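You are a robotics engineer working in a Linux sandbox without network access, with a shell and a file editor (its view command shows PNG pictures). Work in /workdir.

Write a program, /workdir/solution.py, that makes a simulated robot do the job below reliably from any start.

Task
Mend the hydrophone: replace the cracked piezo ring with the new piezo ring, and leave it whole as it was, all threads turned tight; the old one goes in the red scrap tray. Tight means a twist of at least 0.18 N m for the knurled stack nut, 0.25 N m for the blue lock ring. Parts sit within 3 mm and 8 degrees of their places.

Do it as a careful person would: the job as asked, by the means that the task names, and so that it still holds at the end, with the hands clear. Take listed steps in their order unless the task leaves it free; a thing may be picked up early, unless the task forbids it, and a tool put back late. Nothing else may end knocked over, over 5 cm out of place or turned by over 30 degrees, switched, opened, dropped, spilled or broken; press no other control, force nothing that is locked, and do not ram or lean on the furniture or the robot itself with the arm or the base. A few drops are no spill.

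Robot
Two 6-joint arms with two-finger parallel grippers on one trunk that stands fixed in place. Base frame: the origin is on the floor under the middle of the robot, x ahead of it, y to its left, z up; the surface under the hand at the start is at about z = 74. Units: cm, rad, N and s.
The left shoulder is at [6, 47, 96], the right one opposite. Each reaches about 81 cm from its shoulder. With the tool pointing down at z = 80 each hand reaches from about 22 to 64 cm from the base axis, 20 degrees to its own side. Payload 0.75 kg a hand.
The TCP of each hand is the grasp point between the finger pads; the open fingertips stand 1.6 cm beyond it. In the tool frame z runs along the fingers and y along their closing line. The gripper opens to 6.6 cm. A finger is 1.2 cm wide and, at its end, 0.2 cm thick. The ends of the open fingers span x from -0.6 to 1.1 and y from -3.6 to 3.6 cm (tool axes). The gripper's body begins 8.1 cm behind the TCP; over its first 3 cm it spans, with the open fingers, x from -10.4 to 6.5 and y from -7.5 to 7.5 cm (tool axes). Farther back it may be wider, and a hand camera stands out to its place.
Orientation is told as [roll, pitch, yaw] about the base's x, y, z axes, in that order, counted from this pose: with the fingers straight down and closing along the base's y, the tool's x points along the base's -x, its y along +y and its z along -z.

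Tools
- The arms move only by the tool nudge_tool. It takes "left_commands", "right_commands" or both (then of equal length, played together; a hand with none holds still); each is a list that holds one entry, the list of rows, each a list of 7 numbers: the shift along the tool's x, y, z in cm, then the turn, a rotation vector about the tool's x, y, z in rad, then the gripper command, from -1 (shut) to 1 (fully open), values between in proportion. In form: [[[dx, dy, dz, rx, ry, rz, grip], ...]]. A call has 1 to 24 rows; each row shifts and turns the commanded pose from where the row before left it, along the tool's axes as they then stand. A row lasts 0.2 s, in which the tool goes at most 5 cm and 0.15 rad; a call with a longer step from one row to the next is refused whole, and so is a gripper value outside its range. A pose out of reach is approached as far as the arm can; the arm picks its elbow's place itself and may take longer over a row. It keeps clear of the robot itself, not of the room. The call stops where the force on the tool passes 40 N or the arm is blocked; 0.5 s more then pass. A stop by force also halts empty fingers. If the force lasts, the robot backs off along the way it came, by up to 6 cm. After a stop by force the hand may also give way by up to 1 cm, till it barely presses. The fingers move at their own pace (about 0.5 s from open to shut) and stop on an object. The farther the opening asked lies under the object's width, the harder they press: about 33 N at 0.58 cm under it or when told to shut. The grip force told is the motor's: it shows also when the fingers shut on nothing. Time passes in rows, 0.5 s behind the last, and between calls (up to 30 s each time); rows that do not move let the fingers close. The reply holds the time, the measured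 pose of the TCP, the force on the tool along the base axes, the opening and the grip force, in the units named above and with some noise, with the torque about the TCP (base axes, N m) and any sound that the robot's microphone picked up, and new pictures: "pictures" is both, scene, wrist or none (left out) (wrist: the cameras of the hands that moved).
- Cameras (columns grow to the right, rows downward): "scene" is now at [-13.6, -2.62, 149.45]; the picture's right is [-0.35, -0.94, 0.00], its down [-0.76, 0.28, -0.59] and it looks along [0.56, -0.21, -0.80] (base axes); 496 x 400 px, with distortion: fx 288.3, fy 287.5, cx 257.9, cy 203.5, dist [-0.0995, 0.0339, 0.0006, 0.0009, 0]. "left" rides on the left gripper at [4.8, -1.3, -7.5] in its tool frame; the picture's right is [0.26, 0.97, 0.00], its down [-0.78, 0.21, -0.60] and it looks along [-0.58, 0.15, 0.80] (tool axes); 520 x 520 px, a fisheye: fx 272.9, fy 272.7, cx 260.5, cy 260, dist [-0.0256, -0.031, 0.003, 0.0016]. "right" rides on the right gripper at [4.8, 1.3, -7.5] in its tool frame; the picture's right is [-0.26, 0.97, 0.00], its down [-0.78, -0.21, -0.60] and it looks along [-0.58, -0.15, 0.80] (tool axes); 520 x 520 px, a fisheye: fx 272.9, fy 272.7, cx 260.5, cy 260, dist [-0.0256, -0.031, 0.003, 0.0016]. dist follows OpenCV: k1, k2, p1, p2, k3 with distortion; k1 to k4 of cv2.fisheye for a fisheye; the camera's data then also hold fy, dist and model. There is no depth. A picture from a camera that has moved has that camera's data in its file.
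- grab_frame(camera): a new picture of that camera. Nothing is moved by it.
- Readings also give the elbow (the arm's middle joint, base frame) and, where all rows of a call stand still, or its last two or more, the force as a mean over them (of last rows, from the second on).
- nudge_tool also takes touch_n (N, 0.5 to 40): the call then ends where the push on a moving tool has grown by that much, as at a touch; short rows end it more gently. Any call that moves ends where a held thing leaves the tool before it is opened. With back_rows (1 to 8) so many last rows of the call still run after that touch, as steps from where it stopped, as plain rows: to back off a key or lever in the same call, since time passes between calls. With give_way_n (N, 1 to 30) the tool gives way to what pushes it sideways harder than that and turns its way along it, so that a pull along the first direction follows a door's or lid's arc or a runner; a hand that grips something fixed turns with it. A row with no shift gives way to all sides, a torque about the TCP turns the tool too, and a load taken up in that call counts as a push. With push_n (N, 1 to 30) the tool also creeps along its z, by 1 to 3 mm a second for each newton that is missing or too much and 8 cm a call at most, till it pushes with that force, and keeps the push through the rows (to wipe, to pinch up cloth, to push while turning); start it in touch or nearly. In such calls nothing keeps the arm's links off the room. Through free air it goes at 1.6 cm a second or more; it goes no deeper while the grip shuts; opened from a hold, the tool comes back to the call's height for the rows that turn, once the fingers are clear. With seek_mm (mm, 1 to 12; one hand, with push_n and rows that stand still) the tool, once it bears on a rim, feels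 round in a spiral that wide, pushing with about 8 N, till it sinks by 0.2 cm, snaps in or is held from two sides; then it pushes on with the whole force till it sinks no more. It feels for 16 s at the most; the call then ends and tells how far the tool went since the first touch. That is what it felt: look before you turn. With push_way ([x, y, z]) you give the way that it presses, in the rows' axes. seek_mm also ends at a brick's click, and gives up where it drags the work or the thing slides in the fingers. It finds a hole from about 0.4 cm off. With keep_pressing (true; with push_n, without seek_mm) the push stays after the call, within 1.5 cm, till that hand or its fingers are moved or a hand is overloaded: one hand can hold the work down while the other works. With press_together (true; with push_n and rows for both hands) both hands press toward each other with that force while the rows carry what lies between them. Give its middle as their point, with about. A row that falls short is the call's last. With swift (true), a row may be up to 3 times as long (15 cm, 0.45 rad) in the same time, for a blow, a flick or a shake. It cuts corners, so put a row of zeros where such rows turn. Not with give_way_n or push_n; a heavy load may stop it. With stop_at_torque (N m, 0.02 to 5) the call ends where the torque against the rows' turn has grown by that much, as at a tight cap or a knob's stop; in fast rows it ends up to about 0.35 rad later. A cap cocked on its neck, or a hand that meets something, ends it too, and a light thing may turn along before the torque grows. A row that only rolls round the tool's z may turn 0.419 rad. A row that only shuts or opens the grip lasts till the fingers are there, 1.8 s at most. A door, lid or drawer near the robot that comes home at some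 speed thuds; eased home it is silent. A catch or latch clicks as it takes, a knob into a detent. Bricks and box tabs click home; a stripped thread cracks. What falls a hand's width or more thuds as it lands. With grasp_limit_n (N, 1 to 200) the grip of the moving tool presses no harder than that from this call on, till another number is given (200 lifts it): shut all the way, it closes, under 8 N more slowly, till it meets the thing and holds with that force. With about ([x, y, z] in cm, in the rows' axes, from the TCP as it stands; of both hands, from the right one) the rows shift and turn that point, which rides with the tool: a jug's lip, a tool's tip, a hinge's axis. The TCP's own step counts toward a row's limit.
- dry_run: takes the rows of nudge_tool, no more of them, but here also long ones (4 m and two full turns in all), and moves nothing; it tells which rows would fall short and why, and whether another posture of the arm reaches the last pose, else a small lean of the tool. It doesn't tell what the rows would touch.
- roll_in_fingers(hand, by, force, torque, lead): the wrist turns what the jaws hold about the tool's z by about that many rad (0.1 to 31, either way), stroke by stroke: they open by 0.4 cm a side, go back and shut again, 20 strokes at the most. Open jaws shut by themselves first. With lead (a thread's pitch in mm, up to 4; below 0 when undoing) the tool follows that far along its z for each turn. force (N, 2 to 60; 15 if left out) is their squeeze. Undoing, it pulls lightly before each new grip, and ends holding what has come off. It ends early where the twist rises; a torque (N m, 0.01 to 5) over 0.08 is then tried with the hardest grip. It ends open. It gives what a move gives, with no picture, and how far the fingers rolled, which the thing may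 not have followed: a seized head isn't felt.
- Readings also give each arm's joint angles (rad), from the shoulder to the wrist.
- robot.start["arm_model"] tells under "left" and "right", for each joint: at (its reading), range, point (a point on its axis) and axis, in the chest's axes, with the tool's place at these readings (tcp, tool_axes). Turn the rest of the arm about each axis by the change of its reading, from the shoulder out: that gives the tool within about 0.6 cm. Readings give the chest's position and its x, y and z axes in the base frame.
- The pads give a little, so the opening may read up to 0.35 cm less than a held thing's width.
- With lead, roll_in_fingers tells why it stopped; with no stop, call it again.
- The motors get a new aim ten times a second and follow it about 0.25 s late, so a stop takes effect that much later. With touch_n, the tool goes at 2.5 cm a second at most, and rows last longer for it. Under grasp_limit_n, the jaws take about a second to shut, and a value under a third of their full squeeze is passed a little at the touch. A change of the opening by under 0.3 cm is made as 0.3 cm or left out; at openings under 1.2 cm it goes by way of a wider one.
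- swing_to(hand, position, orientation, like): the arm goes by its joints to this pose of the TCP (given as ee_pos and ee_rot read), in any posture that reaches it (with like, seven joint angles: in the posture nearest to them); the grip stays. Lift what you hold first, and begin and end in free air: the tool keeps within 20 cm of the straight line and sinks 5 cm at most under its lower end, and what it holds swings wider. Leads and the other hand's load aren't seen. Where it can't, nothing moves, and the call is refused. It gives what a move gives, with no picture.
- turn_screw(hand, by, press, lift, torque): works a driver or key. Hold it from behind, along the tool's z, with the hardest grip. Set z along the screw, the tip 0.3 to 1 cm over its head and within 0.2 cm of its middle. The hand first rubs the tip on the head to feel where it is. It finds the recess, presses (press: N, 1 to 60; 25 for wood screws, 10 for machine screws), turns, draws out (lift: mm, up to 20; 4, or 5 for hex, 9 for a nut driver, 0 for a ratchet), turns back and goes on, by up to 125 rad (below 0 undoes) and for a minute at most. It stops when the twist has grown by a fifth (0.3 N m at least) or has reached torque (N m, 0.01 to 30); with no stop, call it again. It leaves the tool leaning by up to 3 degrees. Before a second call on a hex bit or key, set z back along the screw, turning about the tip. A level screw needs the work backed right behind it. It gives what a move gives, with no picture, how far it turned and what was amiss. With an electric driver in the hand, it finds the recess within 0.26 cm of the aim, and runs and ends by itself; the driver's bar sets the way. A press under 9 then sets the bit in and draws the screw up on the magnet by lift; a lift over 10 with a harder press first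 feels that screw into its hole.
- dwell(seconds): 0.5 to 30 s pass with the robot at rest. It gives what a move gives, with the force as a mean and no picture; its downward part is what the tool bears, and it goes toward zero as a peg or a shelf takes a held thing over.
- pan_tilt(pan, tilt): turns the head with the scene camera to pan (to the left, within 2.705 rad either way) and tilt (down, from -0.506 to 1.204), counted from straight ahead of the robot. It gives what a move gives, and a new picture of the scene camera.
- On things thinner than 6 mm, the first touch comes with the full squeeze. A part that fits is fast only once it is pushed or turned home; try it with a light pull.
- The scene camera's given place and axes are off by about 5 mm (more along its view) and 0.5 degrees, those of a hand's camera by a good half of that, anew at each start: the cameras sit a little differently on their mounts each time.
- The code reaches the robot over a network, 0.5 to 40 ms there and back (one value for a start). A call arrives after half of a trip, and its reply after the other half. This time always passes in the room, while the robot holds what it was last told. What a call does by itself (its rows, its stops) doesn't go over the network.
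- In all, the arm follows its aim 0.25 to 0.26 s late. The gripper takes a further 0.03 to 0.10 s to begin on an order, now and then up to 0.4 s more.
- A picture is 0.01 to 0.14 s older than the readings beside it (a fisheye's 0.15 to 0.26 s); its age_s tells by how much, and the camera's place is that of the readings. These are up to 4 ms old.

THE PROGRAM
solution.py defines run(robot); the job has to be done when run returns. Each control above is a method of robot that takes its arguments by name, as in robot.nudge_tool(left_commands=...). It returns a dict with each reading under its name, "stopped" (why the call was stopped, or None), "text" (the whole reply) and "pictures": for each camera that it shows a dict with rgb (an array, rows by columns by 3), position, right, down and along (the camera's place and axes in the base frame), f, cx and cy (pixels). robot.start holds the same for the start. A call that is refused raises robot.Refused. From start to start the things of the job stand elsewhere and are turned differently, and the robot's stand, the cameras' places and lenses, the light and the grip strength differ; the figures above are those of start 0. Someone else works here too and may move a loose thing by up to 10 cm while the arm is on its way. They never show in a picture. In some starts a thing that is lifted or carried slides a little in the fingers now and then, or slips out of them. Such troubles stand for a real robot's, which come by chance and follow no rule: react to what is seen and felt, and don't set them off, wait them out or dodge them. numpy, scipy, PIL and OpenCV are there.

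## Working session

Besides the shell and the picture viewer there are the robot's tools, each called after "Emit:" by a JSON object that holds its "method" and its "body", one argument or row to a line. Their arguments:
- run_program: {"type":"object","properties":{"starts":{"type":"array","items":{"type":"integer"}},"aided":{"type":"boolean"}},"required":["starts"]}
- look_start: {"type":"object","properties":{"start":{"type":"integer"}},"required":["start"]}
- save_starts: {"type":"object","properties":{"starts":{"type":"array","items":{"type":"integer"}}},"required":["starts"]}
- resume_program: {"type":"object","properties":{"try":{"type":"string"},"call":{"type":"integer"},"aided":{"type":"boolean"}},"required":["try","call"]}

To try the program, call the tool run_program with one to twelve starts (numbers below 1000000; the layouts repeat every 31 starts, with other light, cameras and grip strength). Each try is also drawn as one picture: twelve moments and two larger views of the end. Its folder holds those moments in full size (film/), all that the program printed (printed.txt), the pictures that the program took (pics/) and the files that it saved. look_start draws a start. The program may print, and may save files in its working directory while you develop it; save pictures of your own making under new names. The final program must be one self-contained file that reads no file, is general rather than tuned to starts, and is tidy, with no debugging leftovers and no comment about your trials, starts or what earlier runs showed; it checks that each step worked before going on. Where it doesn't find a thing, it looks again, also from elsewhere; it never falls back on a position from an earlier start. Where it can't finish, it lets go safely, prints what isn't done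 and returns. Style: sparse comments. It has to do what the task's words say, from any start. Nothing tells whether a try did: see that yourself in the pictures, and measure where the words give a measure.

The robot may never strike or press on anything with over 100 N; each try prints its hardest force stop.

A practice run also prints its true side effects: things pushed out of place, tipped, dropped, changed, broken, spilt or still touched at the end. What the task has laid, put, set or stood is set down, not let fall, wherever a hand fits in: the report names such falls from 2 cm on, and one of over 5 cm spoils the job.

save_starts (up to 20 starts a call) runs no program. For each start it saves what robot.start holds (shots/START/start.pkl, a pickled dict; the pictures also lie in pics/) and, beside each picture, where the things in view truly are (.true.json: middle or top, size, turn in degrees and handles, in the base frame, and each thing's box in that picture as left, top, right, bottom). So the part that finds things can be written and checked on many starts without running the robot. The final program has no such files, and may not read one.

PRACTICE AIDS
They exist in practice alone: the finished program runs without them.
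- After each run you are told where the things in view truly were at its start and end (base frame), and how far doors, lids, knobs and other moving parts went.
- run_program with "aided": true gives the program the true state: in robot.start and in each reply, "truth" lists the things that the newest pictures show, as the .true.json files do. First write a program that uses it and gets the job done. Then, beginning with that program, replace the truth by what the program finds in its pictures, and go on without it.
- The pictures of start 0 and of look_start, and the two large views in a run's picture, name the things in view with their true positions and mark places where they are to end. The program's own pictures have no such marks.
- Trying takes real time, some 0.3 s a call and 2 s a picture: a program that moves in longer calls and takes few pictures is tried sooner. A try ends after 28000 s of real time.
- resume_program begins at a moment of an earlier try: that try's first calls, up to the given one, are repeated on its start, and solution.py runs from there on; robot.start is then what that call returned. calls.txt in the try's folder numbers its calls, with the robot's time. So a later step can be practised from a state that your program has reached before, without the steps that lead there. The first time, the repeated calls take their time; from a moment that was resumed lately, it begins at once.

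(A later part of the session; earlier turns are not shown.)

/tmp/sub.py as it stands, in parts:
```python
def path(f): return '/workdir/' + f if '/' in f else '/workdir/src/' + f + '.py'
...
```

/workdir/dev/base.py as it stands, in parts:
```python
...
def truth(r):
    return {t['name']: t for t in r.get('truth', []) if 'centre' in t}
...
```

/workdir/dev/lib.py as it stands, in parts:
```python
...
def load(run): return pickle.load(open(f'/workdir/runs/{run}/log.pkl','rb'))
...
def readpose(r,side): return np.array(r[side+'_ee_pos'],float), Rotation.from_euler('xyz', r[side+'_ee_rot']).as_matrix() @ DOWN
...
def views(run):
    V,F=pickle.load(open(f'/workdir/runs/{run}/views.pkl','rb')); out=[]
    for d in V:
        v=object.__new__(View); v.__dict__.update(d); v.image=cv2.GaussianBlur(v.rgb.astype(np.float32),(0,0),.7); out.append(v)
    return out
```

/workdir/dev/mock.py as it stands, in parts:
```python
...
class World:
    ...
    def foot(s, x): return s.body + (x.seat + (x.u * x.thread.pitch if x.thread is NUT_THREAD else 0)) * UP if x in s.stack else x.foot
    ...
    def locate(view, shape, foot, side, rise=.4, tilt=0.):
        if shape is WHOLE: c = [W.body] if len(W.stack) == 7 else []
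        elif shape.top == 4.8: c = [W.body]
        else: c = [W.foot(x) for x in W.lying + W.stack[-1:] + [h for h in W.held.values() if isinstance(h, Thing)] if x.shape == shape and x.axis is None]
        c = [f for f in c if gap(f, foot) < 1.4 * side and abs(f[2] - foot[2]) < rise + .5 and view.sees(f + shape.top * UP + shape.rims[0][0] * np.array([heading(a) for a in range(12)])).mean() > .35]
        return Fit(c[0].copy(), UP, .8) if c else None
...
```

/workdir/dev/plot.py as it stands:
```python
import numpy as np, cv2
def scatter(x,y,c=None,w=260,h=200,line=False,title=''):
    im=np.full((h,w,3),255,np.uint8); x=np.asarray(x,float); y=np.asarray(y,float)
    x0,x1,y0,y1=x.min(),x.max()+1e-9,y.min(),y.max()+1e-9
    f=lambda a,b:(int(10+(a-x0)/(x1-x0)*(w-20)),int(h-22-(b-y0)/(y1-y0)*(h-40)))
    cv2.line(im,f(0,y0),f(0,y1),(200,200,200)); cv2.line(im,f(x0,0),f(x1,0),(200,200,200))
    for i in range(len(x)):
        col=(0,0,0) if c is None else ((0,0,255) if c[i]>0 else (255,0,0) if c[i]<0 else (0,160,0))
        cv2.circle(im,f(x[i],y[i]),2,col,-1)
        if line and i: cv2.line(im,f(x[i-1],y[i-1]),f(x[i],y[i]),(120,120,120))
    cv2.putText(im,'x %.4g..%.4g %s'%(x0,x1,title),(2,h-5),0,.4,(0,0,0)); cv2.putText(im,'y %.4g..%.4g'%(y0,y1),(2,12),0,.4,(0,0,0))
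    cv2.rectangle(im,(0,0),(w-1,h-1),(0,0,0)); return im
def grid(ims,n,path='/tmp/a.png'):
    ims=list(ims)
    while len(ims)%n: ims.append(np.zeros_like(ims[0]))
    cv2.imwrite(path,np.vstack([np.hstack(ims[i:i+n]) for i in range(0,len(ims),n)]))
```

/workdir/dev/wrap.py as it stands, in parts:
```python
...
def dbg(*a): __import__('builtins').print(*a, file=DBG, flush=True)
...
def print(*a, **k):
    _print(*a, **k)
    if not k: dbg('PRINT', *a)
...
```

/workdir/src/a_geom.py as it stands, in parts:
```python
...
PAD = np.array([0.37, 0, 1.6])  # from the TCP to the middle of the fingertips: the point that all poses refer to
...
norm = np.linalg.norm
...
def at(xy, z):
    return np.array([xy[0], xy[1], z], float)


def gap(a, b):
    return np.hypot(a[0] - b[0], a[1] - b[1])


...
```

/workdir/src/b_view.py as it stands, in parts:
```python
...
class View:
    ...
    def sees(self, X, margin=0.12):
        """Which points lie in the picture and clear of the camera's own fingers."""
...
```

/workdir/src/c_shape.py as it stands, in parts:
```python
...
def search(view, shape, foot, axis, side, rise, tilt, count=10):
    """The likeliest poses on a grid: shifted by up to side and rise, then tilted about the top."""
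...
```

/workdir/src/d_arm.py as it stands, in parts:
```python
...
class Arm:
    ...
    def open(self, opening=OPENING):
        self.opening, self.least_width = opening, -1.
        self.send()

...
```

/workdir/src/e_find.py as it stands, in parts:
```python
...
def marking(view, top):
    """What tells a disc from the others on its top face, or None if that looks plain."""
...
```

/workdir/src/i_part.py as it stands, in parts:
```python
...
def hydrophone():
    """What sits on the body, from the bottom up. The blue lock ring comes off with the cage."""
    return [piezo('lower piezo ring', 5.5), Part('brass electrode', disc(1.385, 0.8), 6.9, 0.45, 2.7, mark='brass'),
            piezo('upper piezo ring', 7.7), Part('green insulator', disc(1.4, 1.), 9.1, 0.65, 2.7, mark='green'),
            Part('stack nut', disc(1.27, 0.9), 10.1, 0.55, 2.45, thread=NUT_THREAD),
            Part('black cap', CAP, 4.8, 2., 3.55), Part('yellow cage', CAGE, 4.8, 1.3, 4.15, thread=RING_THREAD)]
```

```bash
cd /workdir; python3 - <<'E'
import sys; sys.path.insert(0,'dev')
from lib import *
L=load('043_start64')
for i in range(325,362):
    n,k,r=L[i]
    p,R=readpose(r,'right')
    print(i,(p+R@PAD).round(2),r['right_grip_width'],'F',r['right_wrist_force'],r['left_grip_width'],r.get('heard'),[(t['name'][-4:],t['centre'],t['tilt'],t['yaw']) for t in r.get('truth',[]) if 'centre' in t and ('nut' in t['name'] or 'body' in t['name'])])
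E
grep -h "comes_up 1.1" -B1 runs/04*/dbg.txt runs/039*/dbg.txt | cut -c1-150 | grep -v "^--" | paste - - | cut -c1-200 | awk '{$1="";print}' | head -70
```

```text
325 [45.41 -8.56 85.69] 2.45 F [-4.5, -4.7, -1.2] 1.15 None [('body', [45.1, -8.3, 79.5], 0, -2.0), (' nut', [45.3, -9.3, 85.7], 1, 125.0)]
326 [45.12 -8.02 85.62] 2.45 F [-3.9, -3.9, 0.0] 1.15 None [('body', [45.1, -8.3, 79.5], 0, -2.0), (' nut', [45.0, -8.8, 85.7], 1, 125.0)]
327 [45.47 -8.21 85.54] 2.45 F [6.4, 8.8, -0.9] 1.15 None [('body', [45.1, -8.3, 79.5], 0, -2.0), (' nut', [45.3, -9.0, 85.6], 1, 125.0)]
328 [45.19 -8.41 85.61] 2.45 F [-2.0, -2.7, -2.5] 1.15 None [('body', [45.1, -8.3, 79.5], 0, -2.0), (' nut', [45.0, -9.2, 85.6], 1, 125.0)]
329 [45.3  -8.29 85.67] 2.45 F [0.5, 0.3, -1.9] 1.15 None [('body', [45.1, -8.3, 79.5], 0, -2.0), (' nut', [45.2, -9.1, 85.7], 1, 125.0)]
330 [45.25 -8.22 85.09] 2.45 F [9.6, 8.4, 0.4] 1.15 None [('body', [45.1, -8.3, 79.5], 0, -2.0), (' nut', [45.1, -9.0, 85.1], 0, 123.0)]
331 [45.18 -8.1  84.96] 2.43 F [5.6, 4.8, 1.1] 1.13 None [('body', [45.2, -8.2, 79.5], 0, -2.0), (' nut', [45.1, -9.0, 85.1], 0, -164.0)]
332 [45.   -8.37 85.55] 2.43 F [-9.3, -8.1, -14.2] 1.15 None [('body', [45.0, -8.6, 80.0], 1, -2.0), (' nut', [45.0, -9.2, 85.6], 1, -165.0)]
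333 [45.15 -8.3  85.47] 2.41 F [-9.2, -10.3, -7.0] 1.15 None [('body', [45.1, -8.5, 80.0], 1, -2.0), (' nut', [45.1, -9.1, 85.6], 1, -165.0)]
334 [43.64 -9.29 85.46] 2.39 F [-8.2, -7.6, -3.4] 1.13 None [('body', [44.2, -9.0, 79.7], 5, -3.0), (' nut', [43.7, -10.0, 85.3], 6, -23.0)]
335 [43.41 -9.64 87.28] 2.39 F [-2.9, -2.3, -20.4] 1.13 None [('body', [44.0, -9.7, 81.4], 6, -3.0), (' nut', [43.4, -10.3, 87.0], 5, -23.0)]
336 [43.61 -9.61 89.33] 0.0 F [-8.8, -8.7, -1.6] 1.15 None [('body', [43.6, -9.6, 80.0], 12, -4.0), (' nut', [42.6, -10.9, 85.4], 12, -24.0)]
337 [43.58 -9.63 89.48] 0.0 F [-9.0, -7.5, -1.6] 1.15 None [('body', [43.6, -9.6, 80.0], 11, -4.0), (' nut', [42.6, -10.9, 85.4], 11, -24.0)]
338 [43.64 -9.57 89.33] 1.69 F [-4.1, -4.6, -0.9] 1.15 None [('body', [43.6, -9.6, 80.0], 11, -4.0), (' nut', [42.6, -10.9, 85.4], 11, -24.0)]
339 [45.2  -8.19 87.63] 6.57 F [-2.0, -2.0, 1.2] 1.15 None [('body', [43.6, -9.6, 80.0], 11, -4.0), (' nut', [42.6, -10.9, 85.4], 11, -24.0)]
340 [45.15 -8.21 85.95] 4.18 F [-3.7, -4.0, -0.6] 1.15 None [('body', [43.6, -9.6, 79.9], 11, -4.0), (' nut', [42.6, -10.9, 85.4], 11, -24.0)]
341 [45.23 -8.11 84.59] 4.18 F [-1.3, -2.7, 0.5] 1.15 None [('body', [43.6, -9.6, 79.9], 11, -4.0), (' nut', [42.6, -10.9, 85.4], 11, -24.0)]
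342 [45.22 -8.12 84.59] 0.0 F [-3.7, -1.5, -0.3] 1.15 None [('body', [43.6, -9.6, 79.9], 11, -4.0), (' nut', [42.6, -10.9, 85.4], 11, -24.0)]
343 [45.22 -8.12 84.59] 4.16 F [-1.6, -1.5, 0.7] 1.15 None [('body', [43.6, -9.6, 79.9], 11, -4.0), (' nut', [42.6, -10.9, 85.4], 11, -23.0)]
344 [45.23 -8.2  88.86] 4.16 F [0.7, 0.4, -4.2] 1.15 None [('body', [43.6, -9.6, 80.0], 11, -4.0), (' nut', [42.6, -10.9, 85.4], 11, -23.0)]
345 [43.6  -9.53 90.92] 6.55 F [7.3, 7.7, -0.3] 1.15 None [('body', [43.7, -9.6, 80.0], 11, -4.0), (' nut', [42.6, -10.9, 85.4], 11, -23.0)]
346 [43.57 -9.58 90.93] 6.55 F [7.1, 6.1, -0.1] 1.15 None [('body', [43.7, -9.6, 80.0], 11, -4.0), (' nut', [42.6, -10.9, 85.4], 11, -23.0)]
347 [ 45.43 -32.24  89.11] 6.55 F [6.9, 3.4, -0.8] 1.15 None [('body', [43.7, -9.6, 79.9], 11, -4.0), (' nut', [42.8, -10.9, 85.4], 11, -23.0)]
348 [ 45.41 -32.25  89.1 ] 6.55 F [6.3, 4.0, -1.0] 1.15 None [('body', [43.7, -9.6, 79.9], 11, -4.0), (' nut', [42.8, -10.9, 85.4], 11, -23.0)]
349 [ 45.58 -32.1   78.32] 4.16 F [0.4, -0.2, 2.5] 1.15 None [('body', [43.7, -9.6, 79.9], 11, -4.0), (' nut', [42.8, -10.9, 85.4], 11, -23.0)]
350 [ 45.56 -32.1   78.3 ] 4.16 F [1.3, 0.7, 3.0] 1.15 None [('body', [43.7, -9.6, 79.9], 11, -4.0), (' nut', [42.8, -10.9, 85.4], 11, -23.0)]
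351 [ 45.45 -32.25  79.95] 4.16 F [5.7, 2.4, -2.8] 1.15 None [('body', [43.7, -9.6, 79.9], 11, -4.0), (' nut', [42.8, -10.8, 85.4], 11, -23.0)]
352 [ 45.44 -32.26  79.95] 4.16 F [5.3, 1.8, -3.4] 1.15 None [('body', [43.7, -9.6, 79.9], 11, -4.0), (' nut', [42.8, -10.8, 85.4], 11, -23.0)]
353 [ 45.42 -32.09  76.92] 4.16 F [3.5, 1.7, 0.4] 1.15 None [('body', [43.7, -9.6, 79.9], 10, -4.0), (' nut', [42.8, -10.8, 85.4], 10, -23.0)]
354 [ 45.26 -32.1   77.14] 4.16 F [3.4, 2.4, -0.6] 1.15 None [('body', [43.7, -9.6, 79.9], 10, -4.0), (' nut', [42.8, -10.8, 85.4], 10, -23.0)]
355 [ 45.25 -32.24  76.93] 4.16 F [-0.3, 0.5, -0.1] 1.15 None [('body', [43.7, -9.6, 79.9], 10, -4.0), (' nut', [42.8, -10.8, 85.4], 10, -23.0)]
356 [ 45.02 -32.33  75.77] 4.16 F [-1.6, -0.5, 0.1] 1.15 None [('body', [43.7, -9.6, 79.9], 10, -4.0), (' nut', [42.8, -10.8, 85.4], 10, -23.0)]
357 [ 44.98 -32.34  75.79] 2.68 F [-4.4, -1.2, -0.5] 1.15 None [('body', [43.7, -9.6, 79.9], 10, -4.0), (' nut', [42.8, -10.8, 85.4], 10, -23.0)]
358 [41.85 -8.87 87.6 ] 2.68 F [2.6, 3.8, 11.2] 1.15 None [('body', [43.9, -9.4, 79.8], 8, -3.0), (' nut', [43.2, -10.6, 85.3], 8, -22.0)]
359 [41.88 -8.84 87.6 ] 2.68 F [3.0, 4.4, 10.4] 1.15 None [('body', [43.9, -9.4, 79.8], 8, -3.0), (' nut', [43.2, -10.5, 85.3], 8, -22.0)]
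360 [43.74 -8.38 87.54] 2.66 F [-6.5, -2.0, 10.7] 1.15 None [('body', [44.6, -9.1, 79.6], 2, -1.0), (' nut', [44.7, -10.0, 85.2], 2, -20.0)]
361 [43.88 -8.33 87.51] 2.68 F [-4.8, 2.0, 14.8] 1.15 None [('body', [44.7, -9.1, 79.6], 2, -1.0), (' nut', [44.8, -10.0, 85.2], 2, -20.0)]
 #307 to [38.09 -4.34 86.21] off [-0.28 -0.33 -1.06] F [5.1, 8.6, -11.9] nut [37.3, -4.8, 85.1] y-162 t1 y-8 t2 comes_up 1.1 False
 #361 to [40.4 -4.49 86.15] off [-0.17 -0.23 -0.67] F [-6.2, -7.0, -14.4] nut [39.1, -5.1, 85.5] y-166 t1 y-4 t1 comes_up 1.1 False
 #337 to [ 42.02 -12.83 86.15] off [-0.27 -0.29 -0.83] F [-5.1, -5.0, -14.0] nut [41.3, -13.2, 85.3] y-100 t1 y-2 t1 comes_up 1.1 False
 #320 to [ 36.73 -14.84 85.98] off [-0.27 -0.23 -1.05] F [0.2, 0.7, -13.2] nut [35.6, -15.2, 85.1] y-148 t0 y-7 t0 comes_up 1.1 False
 #357 to [44.14 -9.09 86.07] off [-0.18 -0.24 -0.72] F [-6.7, -7.4, -14.7] nut [44.5, -9.6, 85.4] y-170 t1 y-3 t1 comes_up 1.1 False
 #314 to [ 34.33 -15.94 86.04] off [-0.41 -0.26 -0.91] F [1.9, 1.3, -16.0] nut [34.4, -16.2, 85.2] y-168 t0 y-13 t0 comes_up 1.1 False
 #345 to [36.17 1.61 86.2 ] off [ 0.15 -0.17 0.49] F [-0.3, 0.9, -3.5] nut [36.3, 1.4, 87.0] y24 t1 -173 t0 comes_up 1.1 True
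 #354 to [36.18 1.92 85.86] off [-0.24 0.25 -0.85] F [-1.8, 3.4, -13.1] nut [35.9, 2.2, 85.3] y19 t0 -172 t0 comes_up 1.1 False
 #300 to [ 40.44 -13.8 85.84] off [-0.35 -0.21 -1.03] F [2.0, 2.4, -13.2] nut [39.8, -14.0, 85.1] y-170 t0 y-3 t0 comes_up 1.1 False
 #337 to [ 37.15 -15.11 85.98] off [-0.35 -0.27 -0.81] F [-0.7, -1.8, -15.0] nut [37.3, -15.4, 85.3] y-175 t1 y-6 t1 comes_up 1.1 False
 #355 to [40.05 -5.63 86.17] off [-0.26 -0.25 -0.72] F [-6.0, -7.3, -14.9] nut [39.9, -6.0, 85.4] y-165 t1 y-3 t1 comes_up 1.1 False
 #327 to [44.81 -8.93 86.02] off [-0.15 -0.23 -0.57] F [-8.9, -9.0, -13.4] nut [44.5, -9.3, 85.6] y-99 t1 y65 t1 comes_up 1.1 True
 #375 to [44.34 -9.46 86.09] off [-0.25 -0.23 -1.09] F [5.2, 4.9, -13.5] nut [44.0, -9.6, 85.1] y-135 t0 y65 t0 comes_up 1.1 False
 #603 to [ 41.5 -12.78 85.91] off [-0.4 -0.28 -0.9 ] F [-2.8, -2.2, -15.8] nut [40.5, -13.1, 85.3] y-65 t1 ] y4 t1 comes_up 1.1 False
 #438 to [31.69 -2.82 86.04] off [-0.15 -0.22 -1.03] F [2.8, 4.4, -14.2] nut [31.9, -3.0, 85.1] y-139 t1 y-5 t1 comes_up 1.1 False
 #386 to [35.3 -1.12 85.86] off [-0.28 -0.3 -1.02] F [0.0, -1.0, -13.0] nut [34.8, -1.8, 85.2] y-158 t0 y-3 t0 comes_up 1.1 False
 #329 to [ 34.18 -15.74 86.07] off [-0.31 -0.26 -0.75] F [-0.5, -0.5, -14.1] nut [34.3, -16.0, 85.4] y-167 t1 y-9 t1 comes_up 1.1 False
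 #495 to [ 37.11 -10.71 86.1 ] off [-0.29 -0.23 -1.08] F [0.1, 1.9, -14.1] nut [36.3, -11.2, 85.1] y-166 t0 ] y3 t0 comes_up 1.1 False
 #374 to [38.2 -4.05 86.02] off [-0.23 -0.23 -0.71] F [-5.1, -7.4, -14.6] nut [37.5, -4.4, 85.5] y-161 t1 y-5 t1 comes_up 1.1 False
 #425 to [ 44.98 -10.04 85.85] off [-0.22 -0.19 -0.81] F [-0.8, -1.3, -12.1] nut [44.5, -10.0, 85.3] y-100 t0 y66 t1 comes_up 1.1 False
 #406 to [32.96 -1.47 86.09] off [-0.23 -0.24 -0.81] F [-3.0, -5.0, -14.5] nut [33.1, -1.8, 85.3] y-170 t1 y-5 t1 comes_up 1.1 False
 #585 to [39.92 -6.28 86.13] off [-0.28 -0.26 -1.09] F [1.5, 1.7, -13.1] nut [39.6, -6.6, 85.1] y-91 t0 ] y1 t0 comes_up 1.1 False
 #458 to [35.51 -1.25 85.96] off [-0.21 -0.22 -0.86] F [-2.5, -3.5, -14.6] nut [35.1, -1.9, 85.3] y-158 t1 y-9 t0 comes_up 1.1 False
 #352 to [ 45.02 -10.17 85.88] off [-0.27 -0.24 -0.87] F [-5.1, -6.7, -13.9] nut [44.5, -10.4, 85.2] y-100 t0 y69 t0 comes_up 1.1 False
 #332 to [38.08 -8.86 86.09] off [-0.26 -0.27 -0.96] F [-1.4, -2.1, -14.1] nut [37.5, -9.1, 85.2] y-166 t1 y-5 t0 comes_up 1.1 False
 #306 to [42.45 11.76 86.08] off [-0.29 0.24 -0.99] F [-1.6, 0.2, -12.9] nut [42.0, 12.1, 85.2] y28 t1 -176 t1 comes_up 1.1 False
 #379 to [ 45.7 -10.18 86.01] off [-0.35 -0.27 -0.99] F [-3.9, -3.6, -13.5] nut [44.1, -10.8, 85.2] y-139 t1 y-1 t1 comes_up 1.1 False
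 #336 to [ 42.19 -12.79 86.21] off [-0.22 -0.19 -0.75] F [-7.1, -6.7, -14.3] nut [41.5, -13.1, 85.4] y-173 t2 y-6 t2 comes_up 1.1 False
 #343 to [ 36.92 -14.57 86.13] off [-0.19 -0.17 -0.69] F [-2.1, -3.3, -15.3] nut [35.9, -14.9, 85.5] y-168 t1 y-10 t1 comes_up 1.1 False
 #332 to [ 44.88 -10.89 86.11] off [-0.27 -0.27 -0.99] F [-3.1, -4.4, -13.6] nut [43.5, -11.1, 85.2] y-173 t1 y-5 t1 comes_up 1.1 False
 #332 to [44.61 -8.59 86.09] off [-0.2 -0.26 -0.5 ] F [-9.3, -8.1, -14.2] nut [45.0, -9.2, 85.6] y-165 t1 y-2 t1 comes_up 1.1 True
 #336 to [ 41.67 -13.49 86.12] off [-0.31 -0.24 -0.97] F [-2.2, -2.2, -13.0] nut [40.7, -13.7, 85.2] y-172 t0 y-5 t0 comes_up 1.1 False
 #355 to [35.08 -1.39 85.96] off [-0.24 -0.25 -1.01] F [-1.3, -0.3, -12.9] nut [34.6, -2.0, 85.2] y-158 t1 y-7 t1 comes_up 1.1 False
 #344 to [36.38 -5.27 86.01] off [-0.19 -0.24 -0.91] F [-4.6, -5.2, -12.8] nut [35.8, -5.5, 85.3] y-164 t1 y-8 t1 comes_up 1.1 False
 #325 to [ 33.44 -15.85 85.99] off [-0.35 -0.17 -0.87] F [0.1, 0.2, -15.6] nut [33.6, -15.8, 85.3] y-167 t1 y-13 t1 comes_up 1.1 False
 #329 to [ 37.39 -10.88 86.15] off [-0.25 -0.27 -0.83] F [-3.1, -2.5, -13.5] nut [36.6, -11.5, 85.3] y-166 t1 y-9 t1 comes_up 1.1 False
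 #321 to [ 43.94 -11.84 86.14] off [-0.15 -0.26 -0.66] F [-7.2, -7.8, -13.3] nut [43.5, -12.2, 85.5] y-173 t1 y-6 t1 comes_up 1.1 False
 #353 to [37.91 -3.92 86.36] off [-0.18 -0.19 -0.9 ] F [-5.7, -6.8, -13.9] nut [37.3, -4.3, 85.3] y-162 t1 y-4 t1 comes_up 1.1 False
 #301 to [36.16 1.91 86.06] off [-0.16 0.21 -0.81] F [-3.7, 6.0, -12.7] nut [36.2, 2.0, 85.3] y16 t1 -178 t1 comes_up 1.1 False
 #312 to [ 36.75 -15.93 85.97] off [-0.38 -0.23 -1.01] F [1.7, -0.8, -14.0] nut [36.8, -16.3, 85.1] y-170 t0 y-9 t0 comes_up 1.1 False
 #320 to [ 43.23 -13.6 86.08] off [-0.34 -0.24 -1.04] F [-1.0, -0.7, -13.8] nut [42.4, -13.8, 85.1] y-174 t1 y-3 t1 comes_up 1.1 False
 #342 to [44.57 -8.88 86.17] off [-0.29 -0.23 -1.02] F [-3.9, -4.7, -13.3] nut [44.8, -9.4, 85.1] y-171 t0 y-5 t0 comes_up 1.1 False
```

```bash
cd /workdir; cat > /tmp/cu.py <<'E'
import sys,glob,os,re; sys.path.insert(0,'/workdir/dev')
from lib import *
rows=[]; drift=[]
for d in sorted(glob.glob('runs/039*')+glob.glob('runs/04*')):
    try: L=load(os.path.basename(d))
    except Exception: continue
    T=open(d+'/dbg.txt').read().split('\n')
    m=[l for l in T if l.startswith('   plan')]
    if not m: continue
    w=m[0].split()[1]; h='left' if w=='right' else 'right'
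    pad=lambda r,s:(lambda p,R:p+R@PAD)(*readpose(r,s))
    for i,l in enumerate(T):
        if 'comes_up' in l and 'shift #' in T[i-1]:
            n=int(re.search(r'#(\d+)',T[i-1])[1]); pull=float(l.split()[1])
            a,b=L[n-1][2],L[n][2]
            if 'left_ee_pos' not in a: continue
            rows.append((pull,l.split()[2],(pad(b,w)-pad(a,w))[2],(pad(b,h)-pad(a,h))[2],b[w+'_wrist_force'][2],a[w+'_wrist_force'][2],b[h+'_wrist_force'][2],b.get('heard'),b[w+'_grip_width'],d[5:],n))
    ref=None; mx=0
    for n,(nm,k,r) in enumerate(L):
        if 'left_ee_pos' not in r: continue
        if h+'_commands' in k and 'pictures' not in k: 
            if mx: drift.append((round(mx,2),d[5:],at_,np.round(v,2).tolist()))
            ref=pad(r,h) if 0.98<r[h+'_grip_width']<1.7 else None; mx=0
        elif ref is not None and r[w+'_grip_width']>3.9 and pad(r,w)[2]>86 and norm(pad(r,h)-ref)>mx: v=pad(r,h)-ref; mx=norm(v); at_=n
for pull in sorted({r[0] for r in rows}):
  for res in ('True','False'):
    R=[r for r in rows if r[0]==pull and r[1]==res]
    if not R: continue
    A=np.array([r[2:7] for r in R],float); A=np.c_[A,A[:,0]-A[:,1]]
    print(pull,res,len(R),'rise,hrise,Fz,Fz0,hFz,rel\n  min',A.min(0).round(2),'\n  med',np.median(A,0).round(2),'\n  max',A.max(0).round(2))
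    for r in sorted(R,key=lambda r:(r[2]-r[3])*(1 if res=='True' else -1))[:4]: print('     ',[round(float(x),2) for x in r[2:7]],r[7:])
drift.sort(reverse=True); print(len(drift)); [print(x) for x in drift[:14]]; print(np.percentile([d[0] for d in drift],[50,75,90]))
E
python3 /tmp/cu.py
```

```text
0.5 False 37 rise,hrise,Fz,Fz0,hFz,rel
  min [ -0.01  -0.02 -13.2   -4.1   -0.4   -0.05] 
  med [  0.02   0.02 -10.5   -0.5    0.6    0.  ] 
  max [ 0.11  0.09 -8.4   2.9   2.2   0.07]
      [0.09, 0.02, -9.5, -0.9, 1.4] (None, 3.59, '040_start42', 410)
      [0.03, -0.02, -10.4, 1.2, 0.4] (None, 3.59, '041_start40', 378)
      [0.06, 0.01, -10.5, -0.2, 1.2] (None, 3.56, '040_start5', 407)
      [0.05, 0.0, -12.2, -0.7, 1.2] (None, 3.58, '040_start48', 389)
1.1 True 3 rise,hrise,Fz,Fz0,hFz,rel
  min [  0.53   0.   -14.2   -2.3   -1.8    0.09] 
  med [  0.59   0.43 -13.4    1.1    1.4    0.1 ] 
  max [ 1.59  0.51 -3.5   4.5   3.3   1.59]
      [0.59, 0.51, -14.2, 1.1, 3.3] (None, 2.43, '043_start64', 332)
      [0.53, 0.43, -13.4, 4.5, 1.4] (None, 2.4, '041_start1', 327)
      [1.59, 0.0, -3.5, -2.3, -1.8] (None, 2.46, '040_start42', 345)
1.1 False 38 rise,hrise,Fz,Fz0,hFz,rel
  min [  0.02   0.01 -15.8   -3.5   -0.3   -0.05] 
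  med [  0.21   0.15 -13.85   0.6    1.1    0.03] 
  max [  0.45   0.41 -11.9    4.1    3.5    0.09]
      [0.42, 0.33, -15.3, -2.6, 2.6] (None, 2.38, '042_start50', 343)
      [0.38, 0.3, -14.9, -0.9, 3.2] (None, 2.39, '040_start5', 355)
      [0.23, 0.16, -13.9, 1.4, 1.2] (None, 2.38, '042_start39', 352)
      [0.37, 0.29, -14.3, 1.5, 3.4] (None, 2.38, '042_start49', 336)
1.3 True 277 rise,hrise,Fz,Fz0,hFz,rel
  min [ 0.76 -0.03 -6.7  -3.6  -3.7   0.75] 
  med [ 1.22  0.   -4.3   0.2  -0.7   1.22] 
  max [ 1.61  0.02 -1.9   4.6   1.9   1.62]
      [0.76, 0.01, -4.4, 1.7, -1.6] (None, 2.69, '040_start42', 218)
      [0.85, 0.0, -4.2, 2.7, -0.9] (None, 4.19, '040_start48', 132)
      [0.86, 0.0, -4.6, 1.4, -1.6] (None, 2.72, '039_start11', 211)
      [0.9, 0.0, -4.1, 1.0, -1.1] (None, 2.68, '043_start62', 227)
2.0 True 48 rise,hrise,Fz,Fz0,hFz,rel
  min [ 1.66 -0.04 -5.8  -0.8  -2.2   1.7 ] 
  med [ 1.91  0.   -3.9   0.3  -1.2   1.91] 
  max [ 2.12  0.04 -1.4   3.7   2.    2.11]
      [1.66, -0.03, -4.3, 1.0, -1.8] ('pop', 3.58, '043_start69', 144)
      [1.73, 0.01, -3.8, 1.3, -1.2] ('pop', 3.58, '039_start1', 125)
      [1.74, 0.0, -4.6, -0.7, 0.4] ('pop', 3.59, '042_start46', 120)
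      [1.76, 0.02, -5.8, 2.5, 0.0] ('pop', 3.58, '041_start34', 154)
77
(np.float64(1.71), '043_start64', 344, [-0.88, -1.16, 0.88])
(np.float64(0.87), '043_start64', 433, [0.21, -0.4, 0.74])
(np.float64(0.79), '041_start1', 527, [-0.66, -0.41, 0.08])
(np.float64(0.69), '043_start65', 484, [-0.55, -0.43, -0.01])
(np.float64(0.69), '040_start5', 448, [-0.57, -0.39, 0.05])
(np.float64(0.67), '042_start50', 486, [-0.58, -0.32, 0.02])
(np.float64(0.56), '040_start19', 462, [-0.51, -0.23, -0.02])
(np.float64(0.55), '043_start64', 496, [0.17, -0.26, 0.46])
(np.float64(0.55), '040_start42', 514, [-0.41, 0.34, 0.14])
(np.float64(0.55), '040_start33', 506, [-0.35, -0.43, 0.02])
(np.float64(0.52), '042_start37', 552, [-0.21, -0.44, 0.19])
(np.float64(0.52), '041_start8', 463, [-0.42, -0.31, -0.01])
(np.float64(0.48), '042_start47', 522, [0.38, 0.28, 0.08])
(np.float64(0.46), '039_start2', 275, [-0.32, -0.32, -0.02])
[0.21 0.39 0.55]
```

```bash
cd /workdir; cat dev/wrap.py
```

```text
import pickle, time, traceback, sys, os, io
np.set_printoptions(precision=2, suppress=True, linewidth=220)
T0 = time.time()
DBG = open('dbg.txt', 'w')
def dbg(*a): __import__('builtins').print(*a, file=DBG, flush=True)
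class Logged:
    def __init__(s, robot, base=0):
        s._r = robot; s.start = robot.start; s.Refused = robot.Refused; s.log = [('start', {}, robot.start)]; s.base = base; s.truth = {}
    @property
    def n(s): return s.base + len(s.log) - 1
    def __getattr__(s, name):
        f = getattr(s._r, name)
        def g(**kw):
            t0 = time.time(); r = f(**kw); r['wall'] = time.time() - t0; s.log.append((name, kw, r)); s.truth.update(truths(r))
            if r.get('stopped') or r.get('heard'): dbg('   !! #%d' % s.n, str(r.get('stopped')).replace('; the commanded pose is now the measured one', ''), r.get('heard'))
            return r
        return g
    def save(s): pickle.dump(s.log, open('log.pkl', 'wb'))
def truths(r): return {t['name'] + ('*' if t['name'] == 'piezo ring' and t['centre'][2] > 78 else ''): t for t in r.get('truth', []) if 'centre' in t}
def tr(r, *keys):
    return '; '.join('%s %s y%d t%d' % (n.split()[-1] if 'piezo' not in n else n[:7], t['centre'], t['yaw'], t['tilt']) for n, t in truths(r).items() if any(k in n for k in keys or ('hydrophone b', 'hydrophone c', 'lock', 'cage', 'nut', 'insul', 'electr', 'piezo r')))
def show(a, tag=''):
    dbg('  ', tag, '#%d' % a.link.robot.n, a.side[0], a.p, 'yaw %.0f' % np.degrees(bearing(-a.R[:, 0])), 'F', a.reading('wrist_force'), 'T', a.reading('ft_torque'), 'w', a.width)
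VIEWS = []; FITS = []; JOB = []
def hook(owner, name, after):
    f = owner[name] if isinstance(owner, dict) else getattr(owner, name)
    def g(*a, **k):
        r = f(*a, **k); after(r, *a, **k); return r
    if isinstance(owner, dict): owner[name] = g
    else: setattr(owner, name, g)
def light(v):
    v = copy(v); del v.image; return v
def _fit(r, view, shape, foot, *a):
    if r is None: r = Fit(foot, UP, 0.)
    FITS.append((light(view), shape, r, getattr(view, 'n', JOB[0].link.robot.n)))
    dbg('     fit #%d' % FITS[-1][3], 'h%.1f' % shape.top, r.foot, 'tilt', np.degrees(r.axis[:2]).round(1) if r.axis[2] > .5 else 'SIDE %.0f' % np.degrees(bearing(r.axis)), 's %.2f' % r.score)
def _look(v, a): v.n = a.link.robot.n; v.side = a.side; v.truth = truths(a.link.reply); VIEWS.append(light(v))
hook(globals(), 'locate', _fit); hook(globals(), 'locate_toppled', _fit); hook(Arm, 'look', _look)
hook(globals(), 'fit_mount', lambda r, a, v: dbg('   mount %.2f' % a.mount_score, a.side, a.eye))
hook(globals(), 'fit_joints', lambda r, a: dbg('   joints', a.side, r[0], r[1].round(1), np.degrees(a.offset)))
hook(globals(), 'find_gland', lambda r, *a: dbg('   gland', r and round(np.degrees(r)), tr(JOB[0].link.reply, 'body')))
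hook(globals(), 'find_tray', lambda r, *a: dbg('   tray', r, tr(JOB[0].link.reply, 'tray')))
hook(globals(), 'find_strays', lambda r, *a: dbg('   strays', *r[:4]))
hook(globals(), 'make_plan', lambda r, *a: dbg('   plan', r.worker.side, r.station, round(np.degrees(r.heading)), r.margin, 'via', r.route[1], 'spots', *[p[:2] for p in r.spots]))
_print = print
def print(*a, **k):
    _print(*a, **k)
    if not k: dbg('PRINT', *a)
hook(Arm, 'grip', lambda r, a, *k: show(a, 'grip' if r else 'GRIP FAILED'))
class Pk(pickle.Pickler):
    def persistent_id(s, o):
        if isinstance(o, Link): return 'link'
        for n in ('CAP', 'CAGE', 'NUT_THREAD', 'RING_THREAD'):
            if o is globals()[n]: return n
        if type(o) in (Shape, Mat, Tray, Plan): return (type(o).__name__, *o)
        if type(o) in (Arm, Part, Kinematics, Job): return None
    def reducer_override(s, o):
        if type(o) in (Arm, Part, Kinematics, Job): return (dict, ((('__class', type(o).__name__), ('__dict', o.__dict__)),))
        return NotImplemented
def thaw(o, seen):
    if id(o) in seen: return seen[id(o)]
    if isinstance(o, dict) and '__class' in o:
        x = seen[id(o)] = object.__new__(globals()[o['__class']]); x.__dict__.update({k: thaw(v, seen) for k, v in o['__dict'].items()}); return x
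    if type(o) is tuple: return tuple(thaw(v, seen) for v in o)
    if type(o) is list: return [thaw(v, seen) for v in o]
    if isinstance(o, Plan): return Plan(*[thaw(v, seen) for v in o])
    return o
def checkpoint(job, name):
    r = job.link.robot; job.t = job.link.reply['t']; job.n = r.n; job.step = name; [a.motors for a in job.arms]
    Pk(open('ck_%d.pkl' % r.n, 'wb')).dump(job); dbg('== %s done #%d t=%.0f real %.0f calls %.0f' % (name, r.n, job.t, time.time() - T0, sum(x[2].get('wall', 0) for x in r.log)), tr({'truth': list(r.truth.values())}, 'body'))
def begin(robot):
    if robot.start['t'] == 0:
        JOB.append(Job(Logged(robot))); return JOB[0]
    import glob
    for f in sorted(glob.glob('/workdir/runs/*/ck_*.pkl'), key=os.path.getmtime)[::-1]:
        link = Link(Logged(robot)); u = pickle.Unpickler(open(f, 'rb'))
        u.persistent_load = lambda i: link if i == 'link' else globals()[i] if isinstance(i, str) else globals()[i[0]](*i[1:])
        job = thaw(u.load(), {})
        if abs(job.t - robot.start['t']) < 0.3 and all(norm(a.kin.forward(a.solved[1])[0] - a.read_pose()[0]) < 0.3 for a in job.arms):
            link.robot.base = job.n; dbg('resumed', f, job.step); JOB.append(job); return job
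    raise Exception('no checkpoint')
def finish(job):
    job.link.robot.save()
    light = lambda v: {k: x for k, x in v.__dict__.items() if k != 'image'}
    pickle.dump(([light(v) for v in VIEWS], [(light(v), tuple(s), tuple(f), n) for v, s, f, n in FITS]), open('views.pkl', 'wb'))
def steps(robot, table, first=id):
    job = begin(robot); first(job); names = [n for n, _ in table]; t0 = time.time()
    try:
        for name, f in table[names.index(job.step) + 1 if hasattr(job, 'step') else 0:]:
            f(job); checkpoint(job, name)
    except Exception:
        dbg(traceback.format_exc()); print(traceback.format_exc()[-200:]); checkpoint(job, getattr(job, 'step', None))
    finally:
        finish(job); dbg('real %.0f s' % (time.time() - t0))
```

```bash
cd /workdir; cat > /tmp/dz.py <<'E'
import sys,glob,os; sys.path.insert(0,'/workdir/dev')
from lib import *
P={p.name:p for p in hydrophone()}
K={'piezo ring':'upper piezo ring','cracked piezo ring':'upper piezo ring','brass electrode':'brass electrode','green insulator':'green insulator','knurled stack nut':'stack nut'}
out=[]; rng=np.random.default_rng(0)
for d in sys.argv[2:]:
    try: V=views(os.path.basename(d))
    except Exception: continue
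    for v in V[22:]:
        if v.p[2]<88 or v.R[2,2]>-.6: continue
        for n,t in v.truth.items():
            c=np.array(t['centre'])
            if gap(c,v.p)>14 or not v.sees(at(c,74)[None]).all(): continue
            if n in K and c[2]<75 and t['tilt']<5 and rng.random()<.25: ps=[P[K[n]]]; kind='true'
            elif ('microphone f' in n or 'washer' in n or 'jack' in n): ps=[P[k] for k in ('upper piezo ring','brass electrode','stack nut')]; kind=n.split()[-1]
            else: continue
            for p in ps:
                f=locate(v,p.shape,at(c,74),1.5,.8)
                if f: out.append((kind,p.name,norm(f.foot-v.p),f.foot[2]-74,f.score,marking(v,f.foot+p.height*f.axis),d,v.n))
pickle.dump(out,open(sys.argv[1],'wb'))
E
export OMP_NUM_THREADS=1; (timeout 500 python3 /tmp/dz.py /tmp/dz1.pkl runs/043* runs/041_start3* & timeout 500 python3 /tmp/dz.py /tmp/dz2.pkl runs/042* runs/041_start4*; wait); python3 - <<'E'
import pickle,numpy as np,collections
O=pickle.load(open('/tmp/dz1.pkl','rb'))+pickle.load(open('/tmp/dz2.pkl','rb'))
G=collections.defaultdict(list)
for o in O:
    if o[4]>.6: G[o[:2]].append(o)
for k,v in sorted(G.items()):
    r=np.array([o[3]/o[2] for o in v]); print(k,len(v),'dz/d',np.percentile(r,[0,5,50,95,100]).round(3),'score',np.percentile([o[4] for o in v],[5,50,95]).round(2),'d',np.percentile([o[2] for o in v],[5,50,95]).round(0),collections.Counter(o[5] for o in v))
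E
```

```text
('foot', 'brass electrode') 18 dz/d [-0.035 -0.035  0.002  0.032  0.033] score [0.61 0.69 0.8 ] d [20. 26. 29.] Counter({'cracks': 11, None: 7})
('foot', 'stack nut') 15 dz/d [-0.106 -0.016  0.049  0.079  0.079] score [0.61 0.69 0.79] d [21. 25. 31.] Counter({'cracks': 8, None: 7})
('foot', 'upper piezo ring') 10 dz/d [-0.06  -0.055 -0.006  0.062  0.064] score [0.61 0.68 0.74] d [23. 26. 28.] Counter({None: 7, 'cracks': 3})
('true', 'brass electrode') 16 dz/d [-0.033 -0.032 -0.015 -0.     0.001] score [0.77 0.84 0.92] d [15. 25. 28.] Counter({None: 11, 'brass': 5})
('true', 'green insulator') 51 dz/d [-0.081 -0.033 -0.02  -0.01  -0.004] score [0.74 0.85 0.9 ] d [15. 26. 28.] Counter({'green': 47, None: 3, 'cracks': 1})
('true', 'stack nut') 53 dz/d [-0.028 -0.023 -0.011  0.006  0.008] score [0.75 0.82 0.88] d [23. 24. 27.] Counter({None: 53})
('true', 'upper piezo ring') 114 dz/d [-0.075 -0.03  -0.016  0.     0.01 ] score [0.71 0.81 0.88] d [15. 25. 29.] Counter({None: 81, 'cracks': 30, 'brass': 3})
('washer', 'brass electrode') 7 dz/d [-0.15  -0.15  -0.146 -0.134 -0.131] score [0.84 0.87 0.89] d [30. 30. 34.] Counter({None: 7})
('washer', 'stack nut') 13 dz/d [-0.101 -0.099 -0.093 -0.082 -0.077] score [0.75 0.87 0.89] d [24. 28. 31.] Counter({None: 13})
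('washer', 'upper piezo ring') 2 dz/d [-0.189 -0.187 -0.174 -0.162 -0.16 ] score [0.73 0.74 0.76] d [32. 33. 35.] Counter({None: 2})
```

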